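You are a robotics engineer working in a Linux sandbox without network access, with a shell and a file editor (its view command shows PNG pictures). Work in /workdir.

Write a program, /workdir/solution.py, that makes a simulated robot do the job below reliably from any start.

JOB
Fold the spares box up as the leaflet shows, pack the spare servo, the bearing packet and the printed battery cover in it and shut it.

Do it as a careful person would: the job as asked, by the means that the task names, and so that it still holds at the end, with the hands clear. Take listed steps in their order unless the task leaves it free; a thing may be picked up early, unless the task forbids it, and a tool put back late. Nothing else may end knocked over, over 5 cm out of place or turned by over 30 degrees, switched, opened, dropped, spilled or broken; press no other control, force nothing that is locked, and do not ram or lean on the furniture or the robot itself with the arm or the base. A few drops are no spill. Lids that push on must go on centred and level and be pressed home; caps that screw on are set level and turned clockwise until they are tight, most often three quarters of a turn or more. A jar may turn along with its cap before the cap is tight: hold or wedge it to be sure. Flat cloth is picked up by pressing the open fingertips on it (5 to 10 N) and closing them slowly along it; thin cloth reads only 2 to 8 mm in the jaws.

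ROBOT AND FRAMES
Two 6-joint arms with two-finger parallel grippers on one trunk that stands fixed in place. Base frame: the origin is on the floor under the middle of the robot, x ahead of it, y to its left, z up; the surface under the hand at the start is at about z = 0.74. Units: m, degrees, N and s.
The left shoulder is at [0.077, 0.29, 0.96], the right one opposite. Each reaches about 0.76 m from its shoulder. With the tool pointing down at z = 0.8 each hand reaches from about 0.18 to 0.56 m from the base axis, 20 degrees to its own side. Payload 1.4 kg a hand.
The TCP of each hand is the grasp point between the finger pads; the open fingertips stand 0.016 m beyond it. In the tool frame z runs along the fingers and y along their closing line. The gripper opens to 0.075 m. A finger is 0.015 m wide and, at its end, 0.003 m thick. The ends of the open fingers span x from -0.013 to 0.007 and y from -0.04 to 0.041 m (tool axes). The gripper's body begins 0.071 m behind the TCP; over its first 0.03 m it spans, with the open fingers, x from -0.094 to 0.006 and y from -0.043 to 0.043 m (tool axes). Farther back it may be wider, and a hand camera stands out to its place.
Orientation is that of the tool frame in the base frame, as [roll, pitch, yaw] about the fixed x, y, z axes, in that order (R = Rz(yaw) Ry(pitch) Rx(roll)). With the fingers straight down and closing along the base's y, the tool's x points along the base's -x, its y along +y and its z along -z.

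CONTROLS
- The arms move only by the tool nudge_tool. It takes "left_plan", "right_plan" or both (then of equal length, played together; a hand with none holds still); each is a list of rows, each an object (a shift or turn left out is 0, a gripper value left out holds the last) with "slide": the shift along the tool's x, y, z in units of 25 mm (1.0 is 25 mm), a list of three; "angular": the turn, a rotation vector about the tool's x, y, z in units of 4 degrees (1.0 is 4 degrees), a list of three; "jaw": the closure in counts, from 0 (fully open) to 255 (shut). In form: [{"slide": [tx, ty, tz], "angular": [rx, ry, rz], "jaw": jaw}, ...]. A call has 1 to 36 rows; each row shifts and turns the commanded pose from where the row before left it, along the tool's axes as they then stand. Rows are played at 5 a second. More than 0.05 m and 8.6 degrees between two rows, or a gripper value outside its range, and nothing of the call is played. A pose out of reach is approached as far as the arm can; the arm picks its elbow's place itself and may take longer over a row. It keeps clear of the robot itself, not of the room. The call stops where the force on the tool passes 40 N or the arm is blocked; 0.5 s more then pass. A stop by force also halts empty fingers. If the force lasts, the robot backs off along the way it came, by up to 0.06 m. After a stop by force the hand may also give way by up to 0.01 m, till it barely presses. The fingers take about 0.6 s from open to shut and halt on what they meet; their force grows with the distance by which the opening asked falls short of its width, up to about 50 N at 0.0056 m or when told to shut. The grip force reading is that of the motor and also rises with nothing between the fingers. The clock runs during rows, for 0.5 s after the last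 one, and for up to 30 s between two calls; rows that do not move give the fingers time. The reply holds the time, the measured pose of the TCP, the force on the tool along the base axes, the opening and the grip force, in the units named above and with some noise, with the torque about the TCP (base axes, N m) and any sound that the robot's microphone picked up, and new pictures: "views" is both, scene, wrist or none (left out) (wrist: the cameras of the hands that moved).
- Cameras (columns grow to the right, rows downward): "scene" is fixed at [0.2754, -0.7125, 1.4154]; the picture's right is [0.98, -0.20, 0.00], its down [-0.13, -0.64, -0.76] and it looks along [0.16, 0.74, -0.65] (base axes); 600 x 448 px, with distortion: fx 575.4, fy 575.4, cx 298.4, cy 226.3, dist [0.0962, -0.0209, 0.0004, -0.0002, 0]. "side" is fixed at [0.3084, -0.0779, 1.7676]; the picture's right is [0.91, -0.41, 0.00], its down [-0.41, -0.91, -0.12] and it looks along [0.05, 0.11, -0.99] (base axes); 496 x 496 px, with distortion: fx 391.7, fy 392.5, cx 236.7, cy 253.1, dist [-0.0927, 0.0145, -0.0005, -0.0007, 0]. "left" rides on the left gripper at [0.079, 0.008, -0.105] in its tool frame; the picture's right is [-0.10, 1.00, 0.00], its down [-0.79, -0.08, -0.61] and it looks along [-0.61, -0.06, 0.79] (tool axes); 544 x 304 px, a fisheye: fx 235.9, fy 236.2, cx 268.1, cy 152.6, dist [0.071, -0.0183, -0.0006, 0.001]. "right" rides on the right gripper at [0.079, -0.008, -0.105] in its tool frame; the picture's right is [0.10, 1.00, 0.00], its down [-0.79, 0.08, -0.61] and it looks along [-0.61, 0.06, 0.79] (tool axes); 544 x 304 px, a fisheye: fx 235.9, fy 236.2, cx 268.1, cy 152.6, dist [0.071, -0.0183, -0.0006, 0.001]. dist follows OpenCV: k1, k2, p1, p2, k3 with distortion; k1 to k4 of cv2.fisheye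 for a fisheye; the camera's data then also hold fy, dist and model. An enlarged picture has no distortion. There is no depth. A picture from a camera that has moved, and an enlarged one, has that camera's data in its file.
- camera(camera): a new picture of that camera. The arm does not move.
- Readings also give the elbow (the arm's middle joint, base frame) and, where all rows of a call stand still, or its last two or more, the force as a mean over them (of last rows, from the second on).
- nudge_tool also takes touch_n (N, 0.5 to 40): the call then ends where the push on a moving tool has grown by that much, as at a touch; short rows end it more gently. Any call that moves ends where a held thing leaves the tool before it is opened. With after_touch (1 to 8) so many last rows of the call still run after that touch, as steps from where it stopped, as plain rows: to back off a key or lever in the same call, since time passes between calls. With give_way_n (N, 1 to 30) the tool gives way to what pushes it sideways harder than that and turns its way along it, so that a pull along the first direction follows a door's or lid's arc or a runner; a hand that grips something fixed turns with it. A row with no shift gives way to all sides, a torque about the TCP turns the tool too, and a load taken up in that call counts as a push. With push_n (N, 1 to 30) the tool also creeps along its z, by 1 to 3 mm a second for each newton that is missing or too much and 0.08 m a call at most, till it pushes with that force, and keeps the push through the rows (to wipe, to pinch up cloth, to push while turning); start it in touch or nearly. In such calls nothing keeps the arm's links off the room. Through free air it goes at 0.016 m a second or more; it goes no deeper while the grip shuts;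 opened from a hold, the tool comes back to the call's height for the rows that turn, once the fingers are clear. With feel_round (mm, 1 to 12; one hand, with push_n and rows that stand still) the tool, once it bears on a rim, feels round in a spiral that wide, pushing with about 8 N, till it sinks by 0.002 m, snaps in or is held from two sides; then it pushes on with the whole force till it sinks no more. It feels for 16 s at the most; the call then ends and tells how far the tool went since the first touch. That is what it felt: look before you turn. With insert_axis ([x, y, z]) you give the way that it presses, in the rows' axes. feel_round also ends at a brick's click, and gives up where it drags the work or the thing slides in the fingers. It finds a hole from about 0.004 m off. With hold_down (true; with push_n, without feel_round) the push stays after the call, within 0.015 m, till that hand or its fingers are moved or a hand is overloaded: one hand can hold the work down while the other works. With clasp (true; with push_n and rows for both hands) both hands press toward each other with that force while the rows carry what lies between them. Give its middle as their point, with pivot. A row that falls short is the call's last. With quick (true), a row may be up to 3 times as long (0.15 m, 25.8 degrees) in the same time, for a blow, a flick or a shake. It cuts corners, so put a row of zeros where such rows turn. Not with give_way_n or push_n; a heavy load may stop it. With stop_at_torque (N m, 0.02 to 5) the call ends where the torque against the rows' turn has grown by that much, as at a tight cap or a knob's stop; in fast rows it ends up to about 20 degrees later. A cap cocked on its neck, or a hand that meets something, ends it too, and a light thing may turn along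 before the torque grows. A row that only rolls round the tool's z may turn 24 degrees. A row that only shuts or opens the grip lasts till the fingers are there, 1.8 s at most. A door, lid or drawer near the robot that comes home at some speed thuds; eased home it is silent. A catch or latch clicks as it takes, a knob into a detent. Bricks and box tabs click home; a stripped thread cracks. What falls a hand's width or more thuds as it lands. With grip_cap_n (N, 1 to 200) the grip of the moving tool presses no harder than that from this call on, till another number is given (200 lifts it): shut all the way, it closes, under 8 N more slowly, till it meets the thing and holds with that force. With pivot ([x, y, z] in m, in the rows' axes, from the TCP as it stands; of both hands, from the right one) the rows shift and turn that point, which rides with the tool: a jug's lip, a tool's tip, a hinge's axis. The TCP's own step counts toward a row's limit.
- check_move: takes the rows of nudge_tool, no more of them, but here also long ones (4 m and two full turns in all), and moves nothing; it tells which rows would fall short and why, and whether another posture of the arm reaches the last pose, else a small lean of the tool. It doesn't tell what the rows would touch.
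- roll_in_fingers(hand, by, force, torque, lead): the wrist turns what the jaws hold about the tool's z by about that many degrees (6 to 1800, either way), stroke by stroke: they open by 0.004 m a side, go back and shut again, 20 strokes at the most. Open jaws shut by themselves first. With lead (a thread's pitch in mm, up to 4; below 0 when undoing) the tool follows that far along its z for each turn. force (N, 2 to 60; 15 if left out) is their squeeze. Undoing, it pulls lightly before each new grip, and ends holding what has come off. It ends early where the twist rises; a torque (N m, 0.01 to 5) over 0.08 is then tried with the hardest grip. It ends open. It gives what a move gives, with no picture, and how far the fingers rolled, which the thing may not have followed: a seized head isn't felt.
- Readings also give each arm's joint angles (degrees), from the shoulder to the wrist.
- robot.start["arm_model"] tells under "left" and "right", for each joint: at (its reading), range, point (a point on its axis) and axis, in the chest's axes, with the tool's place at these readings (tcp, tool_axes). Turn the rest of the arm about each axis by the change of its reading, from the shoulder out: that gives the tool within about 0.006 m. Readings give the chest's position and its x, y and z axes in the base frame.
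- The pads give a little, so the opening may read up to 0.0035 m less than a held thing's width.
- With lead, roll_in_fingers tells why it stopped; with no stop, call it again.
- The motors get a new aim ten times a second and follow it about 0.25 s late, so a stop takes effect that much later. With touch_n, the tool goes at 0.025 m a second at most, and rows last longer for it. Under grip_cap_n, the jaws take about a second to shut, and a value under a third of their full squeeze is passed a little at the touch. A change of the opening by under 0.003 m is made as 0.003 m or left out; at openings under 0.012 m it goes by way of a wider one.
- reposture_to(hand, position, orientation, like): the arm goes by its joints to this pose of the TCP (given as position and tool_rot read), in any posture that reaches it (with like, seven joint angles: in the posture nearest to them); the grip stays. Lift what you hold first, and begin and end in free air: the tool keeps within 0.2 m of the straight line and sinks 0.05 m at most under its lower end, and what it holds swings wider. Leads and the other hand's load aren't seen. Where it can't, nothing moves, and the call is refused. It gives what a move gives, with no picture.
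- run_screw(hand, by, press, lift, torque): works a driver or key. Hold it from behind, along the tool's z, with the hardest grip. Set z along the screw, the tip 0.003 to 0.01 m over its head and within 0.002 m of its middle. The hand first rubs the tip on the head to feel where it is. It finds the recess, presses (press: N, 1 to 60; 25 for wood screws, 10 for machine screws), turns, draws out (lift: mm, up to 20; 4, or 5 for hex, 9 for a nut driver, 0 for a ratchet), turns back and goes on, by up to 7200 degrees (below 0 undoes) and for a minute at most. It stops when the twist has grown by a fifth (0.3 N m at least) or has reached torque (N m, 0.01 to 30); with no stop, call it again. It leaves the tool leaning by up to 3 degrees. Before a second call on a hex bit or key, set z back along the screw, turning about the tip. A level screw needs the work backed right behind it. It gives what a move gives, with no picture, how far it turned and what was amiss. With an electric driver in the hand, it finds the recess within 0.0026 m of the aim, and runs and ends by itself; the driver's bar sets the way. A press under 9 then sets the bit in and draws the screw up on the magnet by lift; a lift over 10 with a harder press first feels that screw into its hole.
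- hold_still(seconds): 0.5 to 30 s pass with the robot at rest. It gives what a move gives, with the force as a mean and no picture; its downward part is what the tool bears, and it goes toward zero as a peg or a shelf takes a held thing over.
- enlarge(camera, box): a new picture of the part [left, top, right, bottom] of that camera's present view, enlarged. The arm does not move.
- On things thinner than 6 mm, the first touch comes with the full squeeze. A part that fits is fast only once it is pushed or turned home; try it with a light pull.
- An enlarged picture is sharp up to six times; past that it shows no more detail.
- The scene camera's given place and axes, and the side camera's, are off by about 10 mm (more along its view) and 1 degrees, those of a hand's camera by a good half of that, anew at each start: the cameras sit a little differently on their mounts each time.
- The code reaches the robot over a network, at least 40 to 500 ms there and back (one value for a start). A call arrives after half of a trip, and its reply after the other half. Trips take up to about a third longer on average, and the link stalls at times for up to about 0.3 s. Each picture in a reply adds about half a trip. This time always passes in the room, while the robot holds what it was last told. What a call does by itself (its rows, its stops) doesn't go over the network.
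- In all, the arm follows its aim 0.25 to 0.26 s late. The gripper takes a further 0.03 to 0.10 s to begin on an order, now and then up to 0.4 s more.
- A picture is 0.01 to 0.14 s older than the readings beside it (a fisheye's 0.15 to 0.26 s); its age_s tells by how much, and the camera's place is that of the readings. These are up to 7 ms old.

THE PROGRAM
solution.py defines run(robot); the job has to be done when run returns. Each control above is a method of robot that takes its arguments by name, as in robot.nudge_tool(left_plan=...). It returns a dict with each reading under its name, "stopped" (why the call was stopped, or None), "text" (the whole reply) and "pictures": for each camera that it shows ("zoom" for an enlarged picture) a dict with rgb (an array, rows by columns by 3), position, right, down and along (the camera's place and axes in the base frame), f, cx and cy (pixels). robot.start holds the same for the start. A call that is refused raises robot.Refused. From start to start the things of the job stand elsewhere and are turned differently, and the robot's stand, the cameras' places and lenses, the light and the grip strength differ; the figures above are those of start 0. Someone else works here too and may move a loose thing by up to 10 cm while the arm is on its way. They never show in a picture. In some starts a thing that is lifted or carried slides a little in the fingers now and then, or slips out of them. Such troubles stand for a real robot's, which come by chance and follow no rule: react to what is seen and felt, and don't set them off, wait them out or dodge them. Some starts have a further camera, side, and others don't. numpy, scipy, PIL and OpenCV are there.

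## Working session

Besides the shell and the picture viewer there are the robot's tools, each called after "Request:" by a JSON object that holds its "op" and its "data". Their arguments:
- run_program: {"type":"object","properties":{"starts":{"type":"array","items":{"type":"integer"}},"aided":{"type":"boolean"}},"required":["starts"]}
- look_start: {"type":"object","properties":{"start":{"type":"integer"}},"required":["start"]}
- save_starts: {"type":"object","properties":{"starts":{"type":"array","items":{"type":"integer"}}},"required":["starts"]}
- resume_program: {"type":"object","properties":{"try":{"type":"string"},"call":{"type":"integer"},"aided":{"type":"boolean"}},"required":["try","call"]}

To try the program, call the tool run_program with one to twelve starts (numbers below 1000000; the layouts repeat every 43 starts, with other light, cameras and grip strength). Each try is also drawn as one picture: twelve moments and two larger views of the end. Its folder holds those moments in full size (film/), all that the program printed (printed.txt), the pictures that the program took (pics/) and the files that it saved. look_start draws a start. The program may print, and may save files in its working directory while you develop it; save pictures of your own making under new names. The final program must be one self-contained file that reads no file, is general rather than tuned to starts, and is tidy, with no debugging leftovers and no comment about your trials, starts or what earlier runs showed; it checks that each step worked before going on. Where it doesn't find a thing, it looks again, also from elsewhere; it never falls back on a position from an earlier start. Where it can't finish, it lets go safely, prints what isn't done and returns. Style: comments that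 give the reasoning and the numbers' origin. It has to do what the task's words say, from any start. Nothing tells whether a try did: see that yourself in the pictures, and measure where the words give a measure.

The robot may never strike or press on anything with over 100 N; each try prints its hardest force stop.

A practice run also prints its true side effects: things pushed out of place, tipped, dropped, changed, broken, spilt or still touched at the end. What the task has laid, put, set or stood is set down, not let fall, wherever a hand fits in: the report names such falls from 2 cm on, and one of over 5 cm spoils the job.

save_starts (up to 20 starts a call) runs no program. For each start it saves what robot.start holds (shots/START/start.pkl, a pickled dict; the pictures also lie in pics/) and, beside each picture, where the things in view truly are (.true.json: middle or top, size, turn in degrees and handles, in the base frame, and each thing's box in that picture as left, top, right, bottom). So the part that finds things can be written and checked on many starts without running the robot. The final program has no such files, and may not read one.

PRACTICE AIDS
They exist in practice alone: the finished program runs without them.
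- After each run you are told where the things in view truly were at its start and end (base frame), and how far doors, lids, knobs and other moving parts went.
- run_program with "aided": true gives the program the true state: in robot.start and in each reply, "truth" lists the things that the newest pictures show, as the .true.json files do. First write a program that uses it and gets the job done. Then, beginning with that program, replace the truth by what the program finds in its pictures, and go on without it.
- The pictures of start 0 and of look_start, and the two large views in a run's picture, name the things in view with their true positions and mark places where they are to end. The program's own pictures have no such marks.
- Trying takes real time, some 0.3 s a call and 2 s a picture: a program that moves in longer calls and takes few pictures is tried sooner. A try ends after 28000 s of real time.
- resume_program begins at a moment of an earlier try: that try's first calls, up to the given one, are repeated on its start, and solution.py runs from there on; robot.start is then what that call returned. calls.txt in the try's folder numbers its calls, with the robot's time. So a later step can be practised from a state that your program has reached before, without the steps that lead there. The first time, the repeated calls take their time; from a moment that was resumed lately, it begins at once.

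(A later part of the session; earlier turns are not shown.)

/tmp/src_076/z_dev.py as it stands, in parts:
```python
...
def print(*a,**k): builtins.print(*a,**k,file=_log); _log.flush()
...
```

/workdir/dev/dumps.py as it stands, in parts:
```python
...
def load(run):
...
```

```bash
cd /workdir && cat src/c_steps.py | sed -n 300,560p
```

```text
            return self.way(arm, (u, outer, z), R, width, -width / 2, (-push, 0, 0))

        # The front wall may overhang the table, so the box is held by its other side, leaned out.
        self.grip_walls(self.other(arm), u=-15, upright=73, press=18)
        ear = self.angles[arm.name + ' back ear']
        if ear < 50:
            self.turn_ear(arm, 1, ear, ear, 120, out=30)
        self.move({arm: [jaws(105, 42, 85), jaws(105, 42)]}, step=18, turn=8)
        self.move({arm: [jaws(80, 42), jaws(55, 44, push=2.5), jaws(22, 44, push=2)]}, step=6)
        self.move({arm: [jaws(20, 24, outer=-92), jaws(18, 0, outer=-89)]}, step=6, rest=4, grip_cap_n=25)
        self.note('pinched', arm)
        self.move({arm: [jaws(22, 42), jaws(55, 46), jaws(74, 46), jaws(74, 46, 95)]}, step=12)
        self.park(arm)
        self.let_go(self.other(arm), u=-15, upright=self.angles[self.other(arm).name + ' side'])

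    def fold_front_ear(self, arm):
        """Two grips, the second with the hand turned round, fit the wrist's range."""
        self.hold(self.other(arm), 112, width=30)
        ear = self.angles[arm.name + ' front ear']
        if ear < 15:
            self.turn_ear(arm, -1, ear, ear, 60)
            ear = rest_of(60) - 3
        self.turn_ear(arm, -1, ear, max(ear, 55), 167, Rz(180) @ DOWN, 42)
        self.travel({arm: [self.way(arm, (-50, -110, 120), Rz(45) @ DOWN)]})
        self.unhold(self.other(arm))

    def grip_walls(self, *arms, u=0, z=24, R=ASTRIDE, upright=92, press=0):
        """Takes side walls from above and stands them upright."""

        def jaws(width, *heights):
            return {arm: [self.on_wall(arm, self.angles[arm.name + ' side'], u, h, width, R) for h in heights]
                    for arm in arms}

        self.travel(jaws(40, 105, 68))
        self.move(jaws(40, z), step=12)
        self.move(jaws(0, z), rest=4, grip_cap_n=200)
        self.move({arm: [self.on_wall(arm, upright, u, z, 0, R, press=press)] for arm in arms})
        if press:                        # the box slides a little with the hand that leans on it
            self.box = pose(p=(0, gap(arms[0].aim, arms[0].now)[1], 0)) @ self.box
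        self.note('wall', *arms)

    def let_go(self, *arms, u=0, z=24, R=ASTRIDE, upright=89):
        self.move({arm: [self.on_wall(arm, upright, u, h, width, R) for h, width in ((z, 0), (z, 36), (z, 36), (z + 75, 36))]
                   for arm in arms})

    def carry(self, goal):
        """Slides the box to a new place by a side wall."""
        arm = max(self.arms, key=lambda arm: (self.angles[arm.name + ' side'] > 60, self.box[1, 3] * arm.side))
        grip = dict(u=-35, R=Ry(-25) @ DOWN) if self.angles['back'] > 15 else {}     # clear of a raised lid
        self.grip_walls(arm, upright=90, **grip)
        self.move({arm: [goal @ inv(self.box) @ arm.aim]}, step=8, turn=3, rest=1)
        self.box = goal
        self.let_go(arm, **grip)

    def tip_over(self, arms, end, most, shift):
        """Tips the box, held by its side walls, onto its front or back wall (end -1 or 1) and
        back. That bends the wall's crease. The box is slid `shift` mm to keep the hands in reach."""
        held = {arm: inv(self.box) @ arm.aim for arm in arms}

        def tipped(arm, angle):
            M = self.box @ pose(p=(shift * (1 - cos(angle)) / (1 - cos(most)), 0, 0)) \
                @ about((62 * end, 0, CARD / 2), Ry(angle * end))
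            return Way(M @ held[arm], force=(0, 0, -angle / 23 / len(arms)))

        self.move({arm: [tipped(arm, a) for a in np.linspace(0, most, 19)] for arm in arms}, rest=2)
        self.note('tipped', *arms)
        self.move({arm: [tipped(arm, a) for a in np.linspace(most, 0, 16)] for arm in arms}, rest=1)

    def crease_front(self):
        self.grip_walls(*self.arms, upright=88)
        self.tip_over(self.arms, -1, 75, 457 - self.box[0, 3])
        self.let_go(*self.arms, upright=88)

    def crease_back(self):
        grip = dict(u=20, z=30, R=Ry(-54) @ DOWN, upright=90)
        arm = self.left if self.box[1, 3] > 0 else self.right
        self.grip_walls(arm, **grip)
        self.tip_over([arm], 1, 88, 250 - self.box[0, 3])
        self.let_go(arm, **grip)

    def roll_front(self, arm, v=-45):
        """One hand raises the front wall and rolls the inner wall over it till the tabs lock."""

        def far_tip(u, z, width, lean=0, tilt=20, yaw=90, push=(0, 0)):
            R = Ry(-lean) @ Rx(tilt) @ Rz(yaw) @ DOWN
            return self.way(arm, (u, v, z), R, width, -width / 2, (push[0], 0, push[1]))

        def rolled(angle, radius):
            """The far finger leads the inner wall round; the near one backs the front wall."""
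            s, c = sin(angle), cos(angle)
            u = -62 + 5 * sin(angle / 2) + radius * s - 2.3 * c
            z = 54.8 + 5 * cos(angle / 2) + radius * c + 2.3 * s
            push = min(40 + 4 * angle, 160) / radius
            width = u + 64 + 14 * np.clip((135 - angle) / 25, 0, 1)
            return far_tip(u, z, max(width, 0), np.interp(angle, (0, 120), (12, 0)), push=(push * max(c, 0), -push * s))

        self.grip_walls(self.other(arm), press=12)
        # Turned, the hand would meet the robot's stand, so it turns only as the wall comes up.
        self.move({arm: [far_tip(-178, 110, 0, 0, 10, 0), far_tip(-178, 52, 0, 0, 10, 0)]}, turn=7)
        self.note('before', arm)
        self.move({arm: [far_tip(-165, 52, 0, 6, 10, 0), far_tip(-148, 66, 0, 10, 15, 0), far_tip(-120, 88, 0, 12, 20, 45, (1, 0)),
                         far_tip(-88, 100, 0, 12, push=(1.5, 0)), rolled(0, 44)]}, step=7, turn=8)
        self.note('raised', arm)
        for first in range(0, 150, 30):
            self.move({arm: [rolled(a, np.interp(a, (60, 150), (44, 38))) for a in first + vec(10, 20, 30)]}, step=4)
            self.note(f'roll {first + 30}', arm)
        self.move({arm: [far_tip(-49, 19, 16)]}, step=3, grip_cap_n=200)
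        # A hard pinch brings the tabs over their slots; a light one then holds them there.
        self.move({arm: [far_tip(-60, 19, 0)]}, step=2, rest=3)
        self.note('shut', arm)
        self.let_go(self.other(arm))
        self.move({arm: [Way(arm.now, 0, (0, 0, -10))]}, rest=2, grip_cap_n=12)
        self.note('light', arm)
        self.seat_tabs(self.other(arm))
        self.move({arm: [Way(arm.now, 0), Way(width=30)]}, rest=2)
        self.move({arm: [raised(arm.aim, 80)]})
        self.park()

    def seat_tabs(self, arm):
        """Presses on the front wall's rolled edge, which drives the tabs home."""

        def above(z, v=-55, press=0):
            return self.way(arm, (-55, v, z), Rx(28) @ DOWN, 0, force=(0, 0, -press))

        self.travel({arm: [above(100), above(64)]})
        self.move({arm: [above(56), above(56, press=21)]}, step=3, rest=2)
        self.note('seated', arm)
        self.move({arm: [above(58), above(105, -85)]})

    def crease_flap(self, arm):
        """One hand tips the box, the other gets a finger under the flap and bends it to 100
        degrees. It then rests at 50 and keeps the spring that later holds the lid shut."""
        holder = self.other(arm)

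        def spatula(place, force=(0, 0, 0)):
            return self.way(arm, place, Rz(-25) @ Rx(65) @ DOWN, OPEN, -OPEN / 2, force)

        def behind(angle, push=0.0):
            c, s = cos(angle), sin(angle)
            radius, off = np.interp(angle, (20, 90), (36, 33)), np.interp(angle, (20, 45, 90), (11, 18, 16))
            return spatula((232.5 + radius * c + off * s, -50, radius * s - off * c), (-push * s, 0.3 * push, push * (c + 0.5)))

        self.grip_walls(holder)
        upright = holder.aim
        self.move({holder: [self.box @ about((-62, 0, 0), Ry(-7)) @ inv(self.box) @ upright]}, turn=3)
        self.travel({arm: [spatula((230, -130, 90)), spatula((252, -100, 12))]})
        self.move({arm: [spatula((272, -50, 5))]}, step=8, rest=1)
        self.note('under', arm)
        self.move({holder: [upright]}, turn=3)
        self.let_go(holder, upright=90)
        self.hold(holder, 160, -30, lean=5, width=30)
        for angle in (40, 55, 70, 84, 95):
            self.move({arm: [behind(angle, 2)]}, step=5, rest=2)
        self.note('flap most', arm)
        self.move({arm: [behind(68), behind(45), spatula((262, -105, 25)), spatula((240, -130, 90))]}, step=14)
        self.unhold(holder)

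    def on_lid(self, arm, rise, press=0, nearer=0):
        """Shut fingers on the lid's outer face, the lid `rise` degrees above shut."""
        c, s = cos(rise), sin(rise)
        off, radius = 2.5 + 4.5 * s, np.interp(rise, (45, 80), (86, 100)) - nearer
        R = Rz(np.interp(rise, (60, 90), (15, 5))) @ Rx(np.interp(rise, (0, 40), (40, 60))) @ DOWN
        return self.way(arm, (62 - radius * c + off * s, -58, 54.8 + radius * s + off * c), R,
                        force=(-np.interp(rise, (30, 50), (0, 1)), 0, -press - np.interp(rise, (0, 60, 90), (2, 1.5, 0))))

    def swing_lid(self, arm):
        """One hand backs the front wall, or the box would slide, while the other brings the back
        wall up and the lid over, till the wings are inside. It stays on the lid."""
        holder, back, lid = self.other(arm), self.angles['back'], self.angles['lid']
        # Once bent, the lid's crease would give before the back wall is up, unless pushed near it.
        nearer = np.interp(lid, (8, 20), (0, 55))

        def brace(u, z, v=58):
            return self.way(holder, (u, v, z), Ry(-42) @ Rx(14) @ Rz(90) @ DOWN, 0)

        def under(back, v=-58):
            radius, angle = np.interp(back, (17, 60), (92, 96)) - nearer, back + lid
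            return self.way(arm, (62 + 54 * cos(back) + radius * cos(angle), v, 54 * sin(back) + radius * sin(angle)),
                            Rz(np.interp(angle, (45, 90), (-20, 5))) @ Rx(60) @ DOWN, 0)

        if back > 78 and lid > 35:       # the wings are in already
            above = self.on_lid(arm, max(108 - lid, 34)).pose
            self.travel({arm: [Way(raised(pose(p=(0, 70 * arm.side, 0)) @ above, 25), 0), above]})
        else:
            self.travel({holder: [brace(-70, 120, -60), brace(-73, 75), brace(-73, 46)]})
            self.move({holder: [brace(-66, 46)]}, step=3, rest=1)
            self.note('held', holder)
            first = max(back - 14 - nearer / 8, 5)
            self.travel({arm: [under(max(first, 40), -150)]})
            self.move({arm: [under(first, -115)]}, step=12, turn=7)
            self.move({arm: [under(a) for a in np.linspace(first, 75 + nearer / 4, 8)]}, step=8)
            self.note('chain', arm, holder)
            self.move({arm: [self.on_lid(arm, 38 + t * max(49 - lid, 0), nearer=t * nearer)
                             for t in np.linspace(1, 0, 8)]}, step=6)
            self.note('over', arm, holder)
            if arm.lag > 13:             # the crease alone keeps the hand back by up to 8 mm
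                self.move({arm: [Way(arm.now), under(70), under(30), under(30, -150)]}, step=8)
                raise Stopped('a wing has landed on a wall')
            self.move({holder: [brace(-74, 46), brace(-74, 50, -105), brace(-78, 125, -110)]})
        self.move({arm: [self.on_lid(arm, 34)]}, step=6)
        self.angles.update(back=88, lid=max(lid, 60))
        self.note('down', arm)

    def tuck_flap(self, arm, v=25):
        """One hand takes the corner of lid and flap between its open fingers and bends the flap
        in behind the front wall, against the other hand as a post. That one then shuts the lid.
        The lid springs open unless one of them bears on it all the time."""
        backer = self.other(arm)

        def along(a):
            return vec(-cos(a), 0, sin(a))

        def on_flap(rise, bend, off=0.0, width=46):
            """The lower finger pushes. The upper one stays clear of the corner, where it would
            catch, and only keeps the lid from rising."""
            push = -2.2 * np.clip((bend - rest) / (90 - rest), 0, 1) * along(rise - bend + 90)
            place = vec(63, v, 54.8) + 116.5 * along(rise) + 33 * along(rise - bend) + (4 + off) * along(rise - bend + 90)
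            return self.way(arm, place, FORWARD, width, width / 2, push)

        def post(u, z=44, push=0):
            return self.way(backer, (u, -v, z), Rz(15) @ Rx(45) @ DOWN, 0, force=(-push, 0, 0))

        def is_inside():
            """Outside, the flap stands out in front of the box at about 45 degrees."""
            if not self.measure(self.over_box([arm], 0), ['lid', 'flap']) or self.angles['lid'] < 45:
                raise Stopped('the lid has escaped')
            return self.angles['flap'] > 72

        for _ in range(3):
            if is_inside():
                break
            first, rest = 180 - self.angles['back'] - self.angles['lid'], min(self.angles['flap'], 56)
            self.move({arm: [self.way(arm, (-75, -40, 165), FORWARD, 46), on_flap(first, rest, 18)]}, turn=7)
            self.move({arm: [on_flap(first, rest), on_flap(31, rest)]}, step=4, rest=1)
            self.tell('touch', arm)
            self.move({backer: [self.on_lid(backer, a, -2) for a in (38, 48)], arm: [on_flap(31, rest + 10)] * 2}, step=5)
            self.move({backer: [post(70, 125), post(92, 80), post(86)]}, turn=7)
            self.move({backer: [post(73)]}, step=3, rest=1)
            self.tell('backed', arm)
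            # The flap's end clears the wall from 101 degrees on; past 120 it would lose its spring.
            for rise, bend, width in ((32, 75, 46), (33, 92, 46), (32, 103, 46), (28, 106, 40), (23, 101, 28)):
                self.move({arm: [on_flap(rise, bend, width=width)], backer: [post(73, push=1)]}, step=3, rest=1)
                self.tell(f'{rise} {bend}', arm)
            self.move({backer: [post(82), post(80, 80), self.on_lid(backer, 36, -2)]}, step=15)
            self.move({backer: [self.on_lid(backer, 17)]}, step=4, rest=1)
            self.tell('on lid', arm)
            self.move({arm: [arm.aim @ pose(p=(0, 0, -25)), self.way(arm, (-85, -30, 130), FORWARD)]}, step=10)
            self.angles.update(lid=76, flap=96)
            if is_inside():
                break
            self.move({backer: [self.on_lid(backer, 34)]}, step=4)
            self.angles['lid'] = 63
        else:
            raise Stopped('the flap stays outside')
        self.move({backer: [self.on_lid(backer, rise, press) for rise, press in ((10, 0), (4, 1), (2, 1))]}, step=3, rest=2)
        self.tell('pressed', arm)
        self.move({backer: [self.on_lid(backer, rise, -2) for rise in (3, 10, 30)]}, step=5)
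        self.travel({backer: [raised(backer.aim, 40)]})
        self.park()
```

```bash
cd /workdir && for s in 15 4 56 10; do echo "#### $s"; sed -n '/== packed/,$p' runs/076_start$s/log.txt | ./sq 200; done
```

```text
#### 15
== packed 333 t=854.8 [2 0 1] [2 0 -2]
335 held |L[-66 -57 43] w0 F[0 1 1]
338 chain bk75 lid5 db[-3 4 2] |R[101 -70 143] lag[0 5 2] w0 F[-2 0 -2] |L[-66 -60 43] w0 F[0 1 1]
339 over bk90 lid54 db[-3 5 2] |R[-5 -67 107] lag[3 4 5] w0 F[4 -1 0] |L[-66 -61 43] w0 F[-1 2 0]
341 down lid58 db[-3 4 2] |R[-8 -66 102] lag[2 4 5] w0 F[1 0 0]
342 LOOK m0.03 lid=60 fl=44(48) ; db[2 -1 0]
344 touch r33 off6 end[-81 100] P[-71 110] Q[-37 141] fl53
347 backed r34 off5 end[-80 91] P[-72 101] Q[-38 132] fl60
348 32 75 r33 off3 end[-73 80] P[-66 92] Q[-32 122] fl75
349 33 92 r33 off2 end[-62 73] P[-57 86] Q[-23 116] lid60 fl90
350 32 103 r40 off1 end[-50 76] P[-49 82] Q[-15 113] lid57 fl105
351 28 106 r35 off1 end[-48 67] P[-47 79] Q[-17 106] lid61 fl110
352 23 101 r21 off1 end[-41 48] P[-46 73] Q[-27 91] lid70 fl120
354 on lid r18 off1 end[-45 43] P[-50 71] Q[-31 89] fl114 db[4 1 -3]
356 LOOK m0.04 lid=76 fl=116(100) ; lid73 fl100
357 pressed r-121 off-36 end[-55 9] P[-20 177] Q[-20 177] lid90 fl91
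361 LOOK m0.03 bk=86 lid=92 fl=96(90) ;
== shut 362 t=937.9 [0 0 0] [4 3 -3]
DONE
real 1403
#### 4
== packed 428 t=950.5 [-1 1 2] [2 -1 -2]
430 held |L[-67 -54 41] lag[0 -2 5] w0 F[-1 2 1]
433 chain bk74 lid5 db[-3 4 2] |R[104 -67 142] w0 F[1 0 -2] |L[-64 -59 41] lag[-1 -1 5] w0 F[-1 1 0]
434 over bk90 lid54 db[-3 4 2] |R[-3 -64 108] lag[2 2 4] w0 F[3 0 -1] |L[-64 -59 41] lag[-1 -1 5] w0 F[-1 0 0]
436 down lid58 db[-3 4 2] |R[-7 -64 102] lag[2 2 5] w0 F[-1 1 -1]
437 LOOK m0.03 lid=60 fl=45(49) ; db[3 -1 0]
439 touch r36 off5 end[-81 99] P[-73 107] Q[-39 138] fl54 db[3 -1 0]
442 backed r36 off4 end[-79 91] P[-72 99] Q[-37 130] fl61 db[3 -1 0]
443 32 75 r35 off2 end[-72 80] P[-65 90] Q[-31 120] fl76
444 33 92 r34 off1 end[-63 74] P[-57 84] Q[-23 115] fl90
445 32 103 r41 off0 end[-51 78] P[-49 83] Q[-15 114] fl104
446 28 106 r36 off1 end[-48 68] P[-47 78] Q[-17 106] fl109
447 23 101 r22 off0 end[-42 48] P[-46 72] Q[-27 90] lid70 fl118
449 on lid r18 off0 end[-46 43] P[-48 70] Q[-29 89] lid73 fl113 db[3 1 -2]
451 LOOK m0.03 lid=75 fl=108(100) ; fl100
452 pressed r-121 off-41 end[-55 8] P[-17 176] Q[-17 176] lid90 fl91
456 LOOK m0.03 bk=86 lid=93 fl=95(90) ;
== shut 457 t=1031.7 [2 -1 1] [-1 0 -1]
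DONE
real 1615
#### 56
== packed 396 t=987.6 [1 2 1] [1 2 -1]
398 held |L[-68 -57 41] lag[0 -1 5] w0 F[-1 1 1]
401 chain bk75 lid5 db[-2 6 2] |R[102 -67 143] w0 F[1 0 -1] |L[-66 -62 41] lag[0 -1 5] w0 F[-1 2 0]
402 over bk90 lid55 db[-2 6 1] |R[-5 -66 107] lag[2 2 5] w0 F[4 -1 0] |L[-65 -62 41] lag[0 0 5] w0 F[-2 2 1]
404 down lid58 db[-2 6 1] |R[-8 -66 102] lag[1 2 5] w0 F[3 0 0]
405 LOOK m0.02 lid=60 fl=49 ; db[2 0 1]
407 touch r36 off6 end[-80 94] P[-73 104] Q[-38 135] fl59 db[2 0 1]
410 backed r36 off5 end[-77 87] P[-71 97] Q[-36 128] fl67 db[2 0 1]
411 32 75 r36 off4 end[-70 77] P[-66 88] Q[-31 118] fl79
412 33 92 r35 off2 end[-58 73] P[-55 84] Q[-20 115] fl97
413 32 103 r42 off2 end[-48 79] P[-48 84] Q[-14 115] lid54 fl108
414 28 106 r34 off3 end[-45 66] P[-46 78] Q[-18 105] lid60 fl115
415 23 101 r22 off2 end[-40 49] P[-46 72] Q[-27 91] lid70 fl121
417 on lid r17 off0 end[-43 42] P[-48 71] Q[-29 89] lid73 fl116 db[2 0 -1]
419 LOOK m0.04 lid=75 fl=116(97) ; bk88 lid76 fl97
420 pressed r-125 off-39 end[-55 6] P[-13 176] Q[-13 176] lid92 fl88
424 LOOK m0.02 bk=87 lid=92 fl=95(87) ;
== shut 425 t=1072.3 [0 0 1] [2 0 -1]
DONE
real 1636
#### 10
== packed 487 t=1158.2 [1 -2 3] [-3 2 0]
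489 held |L[-74 -56 41] lag[7 0 5] w0 F[0 2 0]
492 chain bk73 lid5 db[-6 8 0] |R[109 -68 143] w0 F[-2 0 -1] |L[-67 -67 41] lag[7 1 5] w0 F[-1 1 0]
493 over bk90 lid52 db[-5 7 0] |R[2 -68 105] lag[1 2 6] w0 F[4 0 1] |L[-67 -66 41] lag[6 1 5] w0 F[0 2 1]
495 down lid56 db[-6 7 0] |R[0 -68 101] lag[-1 3 6] w0 F[4 0 0]
496 LOOK m0.03 lid=59 fl=44(50) ;
498 touch r43 off5 end[-78 100] P[-77 106] Q[-43 137] fl58
501 backed r43 off4 end[-77 95] P[-76 100] Q[-41 131] fl63
502 32 75 r43 off2 end[-72 84] P[-71 88] Q[-37 119] lid58 fl75
503 33 92 r42 off2 end[-63 79] P[-62 84] Q[-28 114] fl89
504 32 103 r42 off2 end[-53 77] P[-54 82] Q[-20 113] fl101
505 28 106 r37 off3 end[-52 67] P[-52 78] Q[-23 105] fl104
506 23 101 r22 off3 end[-55 44] P[-55 69] Q[-35 88] lid72 fl102
508 on lid r12 off2 end[-58 32] P[-56 67] Q[-35 87] lid78 fl96
510 LOOK m0.05 lid=76 fl=116(96) ; bk87
511 pressed r-119 off-28 end[-55 9] P[-20 174] Q[-20 174] lid92 fl88
515 LOOK m0.02 bk=88 lid=91 fl=96(88) ; Lbe90
== shut 516 t=1247.8 [1 0 3] [0 0 0]
DONE
real 1861
```

```bash
cd /workdir && for s in 2 5 9 12 18 7 49; do echo "#### $s"; sed -n '/== packed/,$p' runs/076_start$s/log.txt | ./sq 200 | grep -E "BACK|pressed|on lid|LOOK|28 106|FAIL|over"; done; ls runs/076_start15 runs/076_start15/film
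```

```text
#### 2
396 over bk90 lid55 db[0 6 3] |R[-3 -66 106] lag[-3 2 6] w0 F[3 0 0] |L[-68 -59 45] w0 F[-1 1 0]
408 LOOK m0.04 bk=45(77) lid=34 fl=40(47) ; lid34 db[1 3 0]
415 over bk90 lid56 db[1 3 0] |R[-4 -64 105] lag[1 4 7] w0 F[4 -1 0] |L[-67 -60 41] lag[0 -1 5] w0 F[-1 1 0]
418 LOOK m0.06 lid=60 fl=47 ; db[4 0 0]
427 28 106 r34 off3 end[-47 66] P[-48 79] Q[-18 106] lid62 fl109 db[2 0 -1]
430 on lid r11 off3 end[-58 33] P[-57 68] Q[-36 88] lid78 fl96 db[9 0 -3]
432 LOOK m0.05 lid=76 fl=108(96) ; bk87
433 pressed r-122 off-25 end[-55 9] P[-23 176] Q[-23 176] lid92 fl88
437 LOOK m0.03 bk=88 lid=91 fl=95(88) ;
#### 5
391 over bk90 lid53 db[-3 5 0] |R[1 -68 106] lag[0 5 6] w1 F[2 -1 0] |L[-65 -61 46] w1 F[-1 2 2]
403 LOOK m0.05 bk=54(44) lid=18(33) fl=64(51) ; lid33
410 over bk90 lid56 |R[-1 -63 104] lag[0 4 8] w0 F[5 0 -1] |L[-64 -60 45] w0 F[-1 1 1]
413 LOOK m0.06 lid=60 fl=45(51) ;
422 28 106 r32 off2 end[-47 66] P[-46 81] Q[-17 108] lid62 fl110
425 on lid r13 off-2 end[-46 41] P[-48 74] Q[-29 92] lid73 fl112 db[2 2 -2]
427 LOOK m0.04 lid=76 fl=120(100) ; fl100 db[-2 2 0]
428 pressed r-125 off-35 end[-55 6] P[-21 178] Q[-21 178] lid91 fl89 db[-2 2 0]
432 LOOK m0.05 bk=87 lid=91 fl=96(89) ; db[2 1 -1]
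#### 9
474 over bk90 lid56 db[-1 4 2] |R[-4 -63 107] lag[0 1 5] w0 F[4 0 -1] |L[-67 -59 42] lag[-1 0 4] w0 F[-2 2 1]
486 LOOK m0.05 bk=52(81) lid=24(35) fl=61(50) ; lid35
493 over bk90 lid56 |R[-4 -62 104] lag[2 3 8] w0 F[6 -1 0] |L[-67 -59 44] w0 F[-2 1 1]
496 LOOK m0.07 lid=60 fl=52 ; db[5 -1 0]
505 28 106 r34 off4 end[-47 67] P[-49 80] Q[-19 107] lid63 fl108
508 on lid r15 off2 end[-46 42] P[-51 73] Q[-32 91] lid74 fl111 db[3 0 -1]
510 LOOK m0.05 lid=76 fl=100(96) ; lid77 fl96 db[-3 0 0]
511 pressed r-127 off-31 end[-55 6] P[-18 178] Q[-18 178] lid93 fl87 db[-3 0 0]
515 LOOK m0.03 bk=88 lid=93 fl=94(87) ;
#### 12
385 over bk90 lid58 db[0 5 3] |R[-9 -64 106] lag[4 2 6] w0 F[1 0 1] |L[-69 -62 43] w0 F[-2 2 0]
388 LOOK m0.03 lid=64 fl=46 ; db[2 -1 1]
397 28 106 r36 off4 end[-43 69] P[-46 80] Q[-16 107] lid60 fl114
400 on lid r17 off2 end[-41 43] P[-49 72] Q[-30 90] lid73 fl119 db[2 2 -2]
402 LOOK m0.03 lid=75 fl=116(98) ; fl98 db[0 -2 1]
403 pressed r-126 off-40 end[-55 4] P[-17 177] Q[-17 177] lid92 fl88 db[0 -2 0]
407 LOOK m0.02 bk=88 lid=91 fl=95(88) ;
#### 18
423 over bk90 lid56 db[0 5 3] |R[-8 -63 105] lag[3 1 7] w0 F[-2 0 0] |L[-67 -60 44] w1 F[0 -1 0]
426 LOOK m0.09 lid=60 fl=56(50) ; db[7 0 1]
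435 28 106 r34 off3 end[-48 68] P[-49 80] Q[-19 107] lid60 fl109 db[4 0 -1]
438 on lid r6 off-1 end[-57 29] P[-53 70] Q[-32 90] lid79 fl97 db[5 1 -2]
440 LOOK m0.04 lid=78 fl=108(95) ; bk87
441 pressed r-128 off-33 end[-55 5] P[-15 178] Q[-15 178] lid94 fl86
445 LOOK m0.03 bk=88 lid=91 fl=96(86) ; Lbe90
#### 7
440 over bk90 lid56 db[-1 4 2] |R[-5 -64 107] lag[1 2 5] w0 F[4 1 0] |L[-65 -60 43] w1 F[-1 2 0]
443 LOOK m0.06 lid=60 fl=53(49) ; db[6 0 -1]
452 28 106 r37 off1 end[-48 71] P[-48 80] Q[-18 108] lid58 fl108 db[3 1 -2]
455 on lid r7 off-2 end[-57 33] P[-51 72] Q[-32 90] lid78 fl97 db[7 -1 -5]
457 LOOK m0.04 lid=77 fl=109(96) ; bk87
458 pressed r-127 off-28 end[-55 5] P[-23 178] Q[-23 178] lid93 fl87
462 LOOK m0.03 bk=88 lid=92 fl=95(87) ; Lbe91
#### 49
381 over bk90 lid56 db[-3 3 1] |R[-1 -64 103] lag[0 3 9] w0 F[3 -1 0] |L[-64 -61 46] w0 F[0 1 0]
384 LOOK m0.08 lid=60 fl=54(49) ; db[5 -1 0]
393 28 106 r34 off2 end[-50 69] P[-49 82] Q[-19 109] lid61 fl106 db[2 -1 -1]
396 on lid r1 off-1 end[-57 26] P[-53 71] Q[-32 91] lid81 fl95 db[3 -1 -1]
398 LOOK m0.04 lid=80 fl=108(95) ; bk87 db[-3 0 0]
399 pressed r-130 off-32 end[-55 3] P[-16 179] Q[-16 179] lid95 fl85 db[-3 0 0]
403 LOOK m0.04 bk=88 lid=92 fl=95(85) ;
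runs/076_start15:
calls.txt
ck_cal.pkl
ck_ears.pkl
ck_flap.pkl
ck_front.pkl
ck_open.pkl
ck_packed.pkl
ck_shut.pkl
ck_sides.pkl
ck_tipped.pkl
ck_wings.pkl
dump.pkl
film
film.png
log.txt
pics
printed.txt
solution.py

runs/076_start15/film:
00_0s.png
01_38s.png
02_81s.png
03_109s.png
04_156s.png
05_221s.png
06_312s.png
07_433s.png
08_595s.png
09_703s.png
10_825s.png
11_938s.png
```

```bash
cd /workdir && for s in 15 4 56 10 2 5 9 12 18 7 49; do echo "#### $s"; grep -E "pressed|LOOK" runs/076_start$s/log.txt | tail -2 | cut -c1-420; done; cat src/z_dev.py
```

```text
#### 15
357 pressed r-121 off-36 end[-55.   9.] P[-20. 177.] Q[-20. 177.] lid90 fl91
361 LOOK m0.03 bk=86 lid=92 fl=96(90) ;
#### 4
452 pressed r-121 off-41 end[-55.   8.] P[-17. 176.] Q[-17. 176.] lid90 fl91
456 LOOK m0.03 bk=86 lid=93 fl=95(90) ;
#### 56
420 pressed r-125 off-39 end[-55.   6.] P[-13. 176.] Q[-13. 176.] lid92 fl88
424 LOOK m0.02 bk=87 lid=92 fl=95(87) ;
#### 10
511 pressed r-119 off-28 end[-55.   9.] P[-20. 174.] Q[-20. 174.] lid92 fl88
515 LOOK m0.02 bk=88 lid=91 fl=96(88) ; Lbe90
#### 2
433 pressed r-122 off-25 end[-55.   9.] P[-23. 176.] Q[-23. 176.] lid92 fl88
437 LOOK m0.03 bk=88 lid=91 fl=95(88) ;
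#### 5
428 pressed r-125 off-35 end[-55.   6.] P[-21. 178.] Q[-21. 178.] lid91 fl89 db[-2.  2. -0.]
432 LOOK m0.05 bk=87 lid=91 fl=96(89) ; db[ 2.  1. -1.]
#### 9
511 pressed r-127 off-31 end[-55.   6.] P[-18. 178.] Q[-18. 178.] lid93 fl87 db[-3. -0. -0.]
515 LOOK m0.03 bk=88 lid=93 fl=94(87) ;
#### 12
403 pressed r-126 off-40 end[-55.   4.] P[-17. 177.] Q[-17. 177.] lid92 fl88 db[ 0. -2.  0.]
407 LOOK m0.02 bk=88 lid=91 fl=95(88) ;
#### 18
441 pressed r-128 off-33 end[-55.   5.] P[-15. 178.] Q[-15. 178.] lid94 fl86
445 LOOK m0.03 bk=88 lid=91 fl=96(86) ; Lbe90
#### 7
458 pressed r-127 off-28 end[-55.   5.] P[-23. 178.] Q[-23. 178.] lid93 fl87
462 LOOK m0.03 bk=88 lid=92 fl=95(87) ; Lbe91
#### 49
399 pressed r-130 off-32 end[-55.   3.] P[-16. 179.] Q[-16. 179.] lid95 fl85 db[-3. -0.  0.]
403 LOOK m0.04 bk=88 lid=92 fl=95(85) ;

# ---- dev harness
import builtins, pickle, time, traceback
np.set_printoptions(precision=1, suppress=True, linewidth=200)
_log=open('log.txt','a')
def print(*a,**k): builtins.print(*a,**k,file=_log); _log.flush()
SHORT={'left side':'Ls','right side':'Rs','left front ear':'Lfe','right front ear':'Rfe','left back ear':'Lbe','right back ear':'Rbe','front wall':'fr','wall top':'top','inner wall':'in','back wall':'bk','lid':'lid','left lid wing':'Lw','right lid wing':'Rw','lid flap':'fl'}
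NAME={'front wall':'front','wall top':'top','inner wall':'inner','back wall':'back','left lid wing':'left wing','right lid wing':'right wing','lid flap':'flap'}
SH2={NAME.get(k,k):v for k,v in SHORT.items()}
_row=Arm.row
def _checked(self,target,wrench,o):
    q,miss=self.solve(target,self.aim_q); w=self.__dict__.setdefault('worst',[0,180])
    w[0]=max(w[0],miss); w[1]=min(w[1],q[2]); return _row(self,target,wrench,o)
Arm.row=_checked
SHOTS=[]; JOB=[]
_pinit=Picture.__init__
def _rec(self,data,arm=None):
    _pinit(self,data,arm)
    if arm and JOB:
        j=JOB[0]; SHOTS.append(dict(data=data,arm=arm.name,q=arm.q,reading=arm.reading,width=arm.width,call=j.calls,tag=j.__dict__.get('tag'),truth=dict(j.truth),fresh=set(j.fresh),box=j.box,angles=dict(j.angles),X=j.X))
Picture.__init__=_rec
class Dev(Job):
    calls=0; X=np.eye(4); quiet=()
    def call(self,control,**k):
        r=super().call(control,**k); self.calls+=1; self.absorb(r)
        for a in self.arms:
            w=a.__dict__.pop('worst',None)
            if w and (w[0]>1.5 or w[1]<36): print(f'   REACH {self.calls} {a.name} miss {w[0]:.0f} elbow {w[1]:.0f} q{a.q.round()}')
        ex=[l for l in r.get('text','').split('\n') if not l.startswith(('t:','left_','right_','chest','left joints','right joints','stops so far','stopped'))]
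        if (ex and control not in('enlarge','camera','check_move')) or r.get('stopped'): print('   NOTE',self.calls,(r.get('stopped') or '')[:90],' '.join(ex).replace('approached as far as the arm can','')[:150])
        return r
    def absorb(self,r):
        if 'truth' in r:
            self.fresh=set()
            for t in r['truth'] or []: self.truth[t['name']]=t; self.fresh.add(t['name'])
    def true_box(self):
        t=self.truth['spares box']; yaw=t['yaw']+90
        s=self.truth.get('spares box right side') or self.truth.get('spares box left side')
        for n,sg in (('right',-1),('left',1)):
            if f'spares box {n} side' in self.fresh:
                a=vec(self.truth[f'spares box {n} side']['axis'])*sg; y2=np.degrees(np.arctan2(a[1],a[0])); yaw=(yaw+y2)/2 if abs(yaw-y2)<2 else yaw; break
        return self.X@on_table(t['centre'][0]*1e3,t['centre'][1]*1e3,yaw)
    def true_angles(self):
        return {NAME.get(n[11:],n[11:]):t['now'] for n,t in self.truth.items() if n.startswith('spares box ') and 'now' in t}
    def cheat(self): self.box=self.true_box(); self.angles={**self.angles,**self.true_angles()}
    def told(self,item):
        n={'battery cover':'printed battery cover','servo':'spare servo'}.get(item.name,item.name); t=self.truth.get(n)
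        if t:
            T=self.X@on_table(*vec(t['centre'][:2])*1e3,t['yaw']+(90 if n[0]=='p' else 0)); d=gap(T,item.pose)
            print(f"{self.calls} {item.name.split()[-1]} {item.pose[:2,3].round()} {yaw_of(item.pose):.0f} e{d[:2].round()}{(d[5]+90)%180-90:.0f}"+(f" t{t['tilt']}" if t['tilt']>5 else ''))
    def tell(self,tag,arm):
        t=self.true_angles()
        if 'flap' not in t: return
        M=fold(t)['flap']; P,Q=(apply(inv(self.true_box())@arm.now,(0,s*arm.width/2,0)) for s in (-1,1)); p=apply(inv(M),P)
        self.note(f"{tag} r{p[0]-232.5:.0f} off{-p[2]:.0f} end{apply(M,(279,0,0))[[0,2]].round()} P{P[[0,2]].round()} Q{Q[[0,2]].round()}")
    def back_off(self): print('   BACK OFF',[l.split(', in ')[-1] for l in traceback.format_exc().split('\n') if ', in ' in l][-3:-1],traceback.format_exc().strip().split('\n')[-1][19:50]); super().back_off()
    def note(self,tag,*arms,doubted=None):
        s=f'{self.calls} {tag}'; self.tag=tag; B=self.box
        if doubted is not None:
            t=self.true_angles(); s+=''.join(f" {SH2[n]}={self.angles[n]:.0f}"+(f"({t[n]:.0f})" if abs(t.get(n,self.angles[n])-self.angles[n])>4 else '') for n in doubted if n!='top')+' ;'
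        if 'spares box' in self.truth:
            B=self.true_box(); t=self.truth['spares box']; last=self.__dict__.setdefault('last',{})
            for n,e in sorted(self.truth.items()):
                if n.startswith('spares') and n[11:] in SHORT and n in self.fresh and abs(e['now']-last.get(n,0))>(0.7 if abs(e['now'])<5 else 2.5):
                    s+=f" {SHORT[n[11:]]}{e['now']:.0f}"; last[n]=e['now']
            d=gap(self.box,B)[[0,1,5]]
            if np.abs(d).max()>1.9: s+=f" db{d.round()}"
            if t['tilt']>1: s+=f" t{t['tilt']}"
        for a in arms:
            M=inv(B)@a.now; lag=gap(a.now,a.aim)[:3]
            s+=f" |{a.name[0].upper()}{M[:3,3].round()}"+(f" lag{lag.round()}" if np.abs(lag).max()>4 else '')+f" w{a.width:.0f} F{a.force.round()}"
        print(s)
    def snap(self,where=(0,0,30),half=110,cam='scene'):
        c=Picture(self.cams[cam]); u,v=c.pixels(apply(inv(c.pose),apply(self.box,where))); H,W=c.rgb.shape[:2]; hv=half*H/W
        u=np.clip(u,half,W-half); v=np.clip(v,hv,H-hv)
        self.call('enlarge',camera=cam,box=[int(u-half),int(v-hv),int(u+half),int(v+hv)])
    def save(self,tag):
        d={k:v for k,v in self.__dict__.items() if k not in('robot','left','right','arms','reply')}
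        d['items']=[i.__dict__ for i in self.items]
        pickle.dump((d,self.left.__dict__,self.right.__dict__),open(f'ck_{tag}.pkl','wb'))
        print(f'== {tag} {self.calls} t={self.reply.get("t")}',*[gap(a.now,a.aim)[:3].round() for a in self.arms])
def begin(robot,ck=None):
    if ck is None:
        j=Dev(robot); j.truth={}; j.fresh=set(); j.absorb(robot.start); j.cams=dict(robot.start['pictures']); JOB.append(j); return j
    d,l,r=pickle.load(open(ck,'rb')); j=Dev.__new__(Dev); j.__dict__.update(d); j.items=list_items(); [i.__dict__.update(e) for i,e in zip(j.items,d['items'])]; j.robot=robot; j.reply=robot.start
    j.left,j.right=Arm.__new__(Arm),Arm.__new__(Arm); j.left.__dict__.update(l); j.right.__dict__.update(r); j.arms=(j.left,j.right)
    j.absorb(robot.start); JOB.append(j)
    for c in ('left','right','side','scene'):
        if c in j.cams: j.call('camera',camera=c)
    j.calls=d['calls']+len(j.cams); j.note('resumed')
    return j
def run(robot):
    t0=time.time()
    try: experiment(robot)
    except Failed as e: print('FAILED',e)
    except Exception: print(traceback.format_exc())
    print('real',round(time.time()-t0))
    if SHOTS: pickle.dump((SHOTS,[a.__dict__ for a in JOB[0].arms]),open('dump.pkl','wb'))
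```

View /workdir/runs/076_start15/film/11_938s.png

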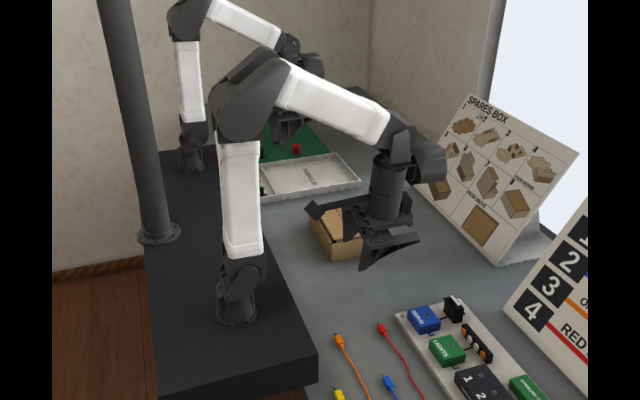

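```bash
cd /workdir && cat > /tmp/endang.py <<'EOF'
import pickle,sys,glob
for f in sorted(glob.glob(f'runs/{sys.argv[1]}_start*/dump.pkl')):
    S,_=pickle.load(open(f,'rb'))
    t=S[-1]['truth']
    g=lambda n:t['spares box '+n]['now']
    print(f.split('/')[1], S[-1]['call'], 'bk %.1f lid %.1f rise %.1f flap %.1f Lw %.1f Rw %.1f fr %.1f in %.1f top %.1f'%(g('back wall'),g('lid'),180-g('back wall')-g('lid'),g('lid flap'),g('left lid wing'),g('right lid wing'),g('front wall'),g('inner wall'),g('wall top')), 'fresh' if 'spares box lid' in S[-1]['fresh'] else 'stale')
EOF
for r in 073 074 075 076; do python3 /tmp/endang.py $r; done 2>&1 | cut -c1-150; cat runs/076_start15/printed.txt | head; tail -5 runs/076_start15/calls.txt | cut -c1-200
```

```text
073_start11 409 bk 87.8 lid 93.3 rise -1.1 flap 86.6 Lw 94.0 Rw 92.5 fr 89.5 in 91.4 top 87.8 fresh
073_start13 423 bk 43.6 lid 17.0 rise 119.4 flap 41.6 Lw 87.4 Rw 93.2 fr 89.5 in 91.9 top 87.3 fresh
073_start14 420 bk 87.8 lid 91.7 rise 0.5 flap 88.1 Lw 92.6 Rw 94.1 fr 89.5 in 92.2 top 87.0 fresh
073_start2 413 bk 87.8 lid 92.6 rise -0.4 flap 87.3 Lw 94.5 Rw 93.2 fr 89.5 in 92.8 top 86.4 fresh
073_start3 556 bk 48.6 lid 83.4 rise 48.0 flap 7.5 Lw 88.5 Rw 95.0 fr 89.5 in 91.9 top 87.3 fresh
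073_start5 453 bk 87.9 lid 94.7 rise -2.6 flap 85.2 Lw 93.7 Rw 90.7 fr 89.5 in 92.4 top 86.8 fresh
073_start8 485 bk 87.8 lid 93.5 rise -1.3 flap 86.4 Lw 94.4 Rw 89.1 fr 89.5 in 90.8 top 88.4 fresh
073_start9 472 bk 87.8 lid 93.2 rise -1.0 flap 86.7 Lw 91.2 Rw 93.3 fr 89.5 in 92.3 top 86.9 fresh
074_start1 502 bk 87.9 lid 94.3 rise -2.2 flap 85.5 Lw 94.6 Rw 93.8 fr 89.5 in 92.2 top 87.1 fresh
074_start10 630 bk 48.7 lid 52.1 rise 79.2 flap 52.1 Lw 86.5 Rw 93.2 fr 89.5 in 92.9 top 86.3 fresh
074_start12 642 bk 82.8 lid 55.1 rise 42.1 flap 37.9 Lw 93.3 Rw 93.3 fr 89.5 in 92.8 top 86.4 fresh
074_start13 521 bk 34.7 lid 46.2 rise 99.1 flap 56.2 Lw 93.0 Rw 84.3 fr 89.5 in 91.6 top 87.7 fresh
074_start15 431 bk 30.1 lid -0.1 rise 150.0 flap 45.8 Lw 92.6 Rw 95.0 fr 89.5 in 92.0 top 87.3 stale
074_start16 443 bk 87.8 lid 92.9 rise -0.7 flap 87.0 Lw 93.7 Rw 94.6 fr 89.5 in 92.0 top 87.2 fresh
074_start17 444 bk 87.9 lid 93.4 rise -1.3 flap 86.5 Lw 93.8 Rw 93.8 fr 89.5 in 91.5 top 87.7 fresh
074_start18 660 bk 82.6 lid 54.6 rise 42.8 flap 37.0 Lw 93.0 Rw 93.4 fr 89.5 in 93.0 top 86.2 fresh
074_start3 389 bk 87.9 lid 94.2 rise -2.1 flap 85.7 Lw 94.2 Rw 94.0 fr 89.5 in 91.7 top 87.5 fresh
074_start4 402 bk 48.0 lid 31.8 rise 100.2 flap 59.7 Lw 93.9 Rw 94.5 fr 89.5 in 92.0 top 87.2 fresh
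074_start6 269 bk -0.1 lid 0.1 rise 180.0 flap 48.3 Lw 0.7 Rw 5.9 fr 89.5 in 91.4 top 87.9 fresh
Traceback (most recent call last):
  File "/tmp/endang.py", line 6, in <module>
    print(f.split('/')[1], S[-1]['call'], 'bk %.1f lid %.1f rise %.1f flap %.1f Lw %.1f Rw %.1f fr %.1f in %.1f top %.1f'%(g('back wall'),g('lid'),180
                                                                                                                                                      
  File "/tmp/endang.py", line 5, in <lambda>
    g=lambda n:t['spares box '+n]['now']
               ~^^^^^^^^^^^^^^^^^
KeyError: 'spares box lid flap'
076_start10 515 bk 87.8 lid 91.7 rise 0.5 flap 88.1 Lw 95.2 Rw 95.1 fr 89.5 in 92.4 top 86.9 fresh
076_start12 407 bk 87.8 lid 92.2 rise 0.0 flap 87.6 Lw 94.4 Rw 94.6 fr 89.5 in 92.6 top 86.7 fresh
076_start15 361 bk 87.6 lid 88.9 rise 3.5 flap 90.5 Lw 94.3 Rw 94.8 fr 89.5 in 91.7 top 87.5 fresh
076_start18 445 bk 87.9 lid 93.7 rise -1.6 flap 86.2 Lw 93.8 Rw 95.1 fr 89.5 in 92.1 top 87.2 fresh
076_start19 371 bk -0.1 lid 0.0 rise 180.1 flap 0.1 Lw 0.8 Rw 0.7 fr 89.5 in 91.9 top 87.3 stale
076_start2 437 bk 87.8 lid 91.8 rise 0.4 flap 88.0 Lw 94.3 Rw 95.0 fr 89.5 in 92.5 top 86.7 fresh
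076_start4 456 bk 87.7 lid 90.0 rise 2.3 flap 89.6 Lw 93.9 Rw 94.7 fr 89.5 in 91.9 top 87.3 fresh
076_start49 403 bk 87.9 lid 94.7 rise -2.6 flap 85.2 Lw 94.3 Rw 92.7 fr 89.5 in 93.2 top 86.0 fresh
076_start5 432 bk 87.8 lid 91.1 rise 1.1 flap 88.6 Lw 95.1 Rw 91.1 fr 89.5 in 92.4 top 86.8 fresh
076_start56 424 bk 87.8 lid 92.6 rise -0.4 flap 87.3 Lw 94.6 Rw 95.1 fr 89.5 in 92.8 top 86.5 fresh
076_start7 462 bk 87.9 lid 93.2 rise -1.1 flap 86.8 Lw 93.0 Rw 94.6 fr 89.5 in 91.9 top 87.3 fresh
076_start9 515 bk 87.8 lid 93.2 rise -1.0 flap 86.7 Lw 95.2 Rw 95.2 fr 89.5 in 91.9 top 87.4 fresh
358 928.5 s nudge_tool
359 929.5 s nudge_tool
360 931.9 s nudge_tool
361 934.9 s nudge_tool
362 937.9 s nudge_tool
```

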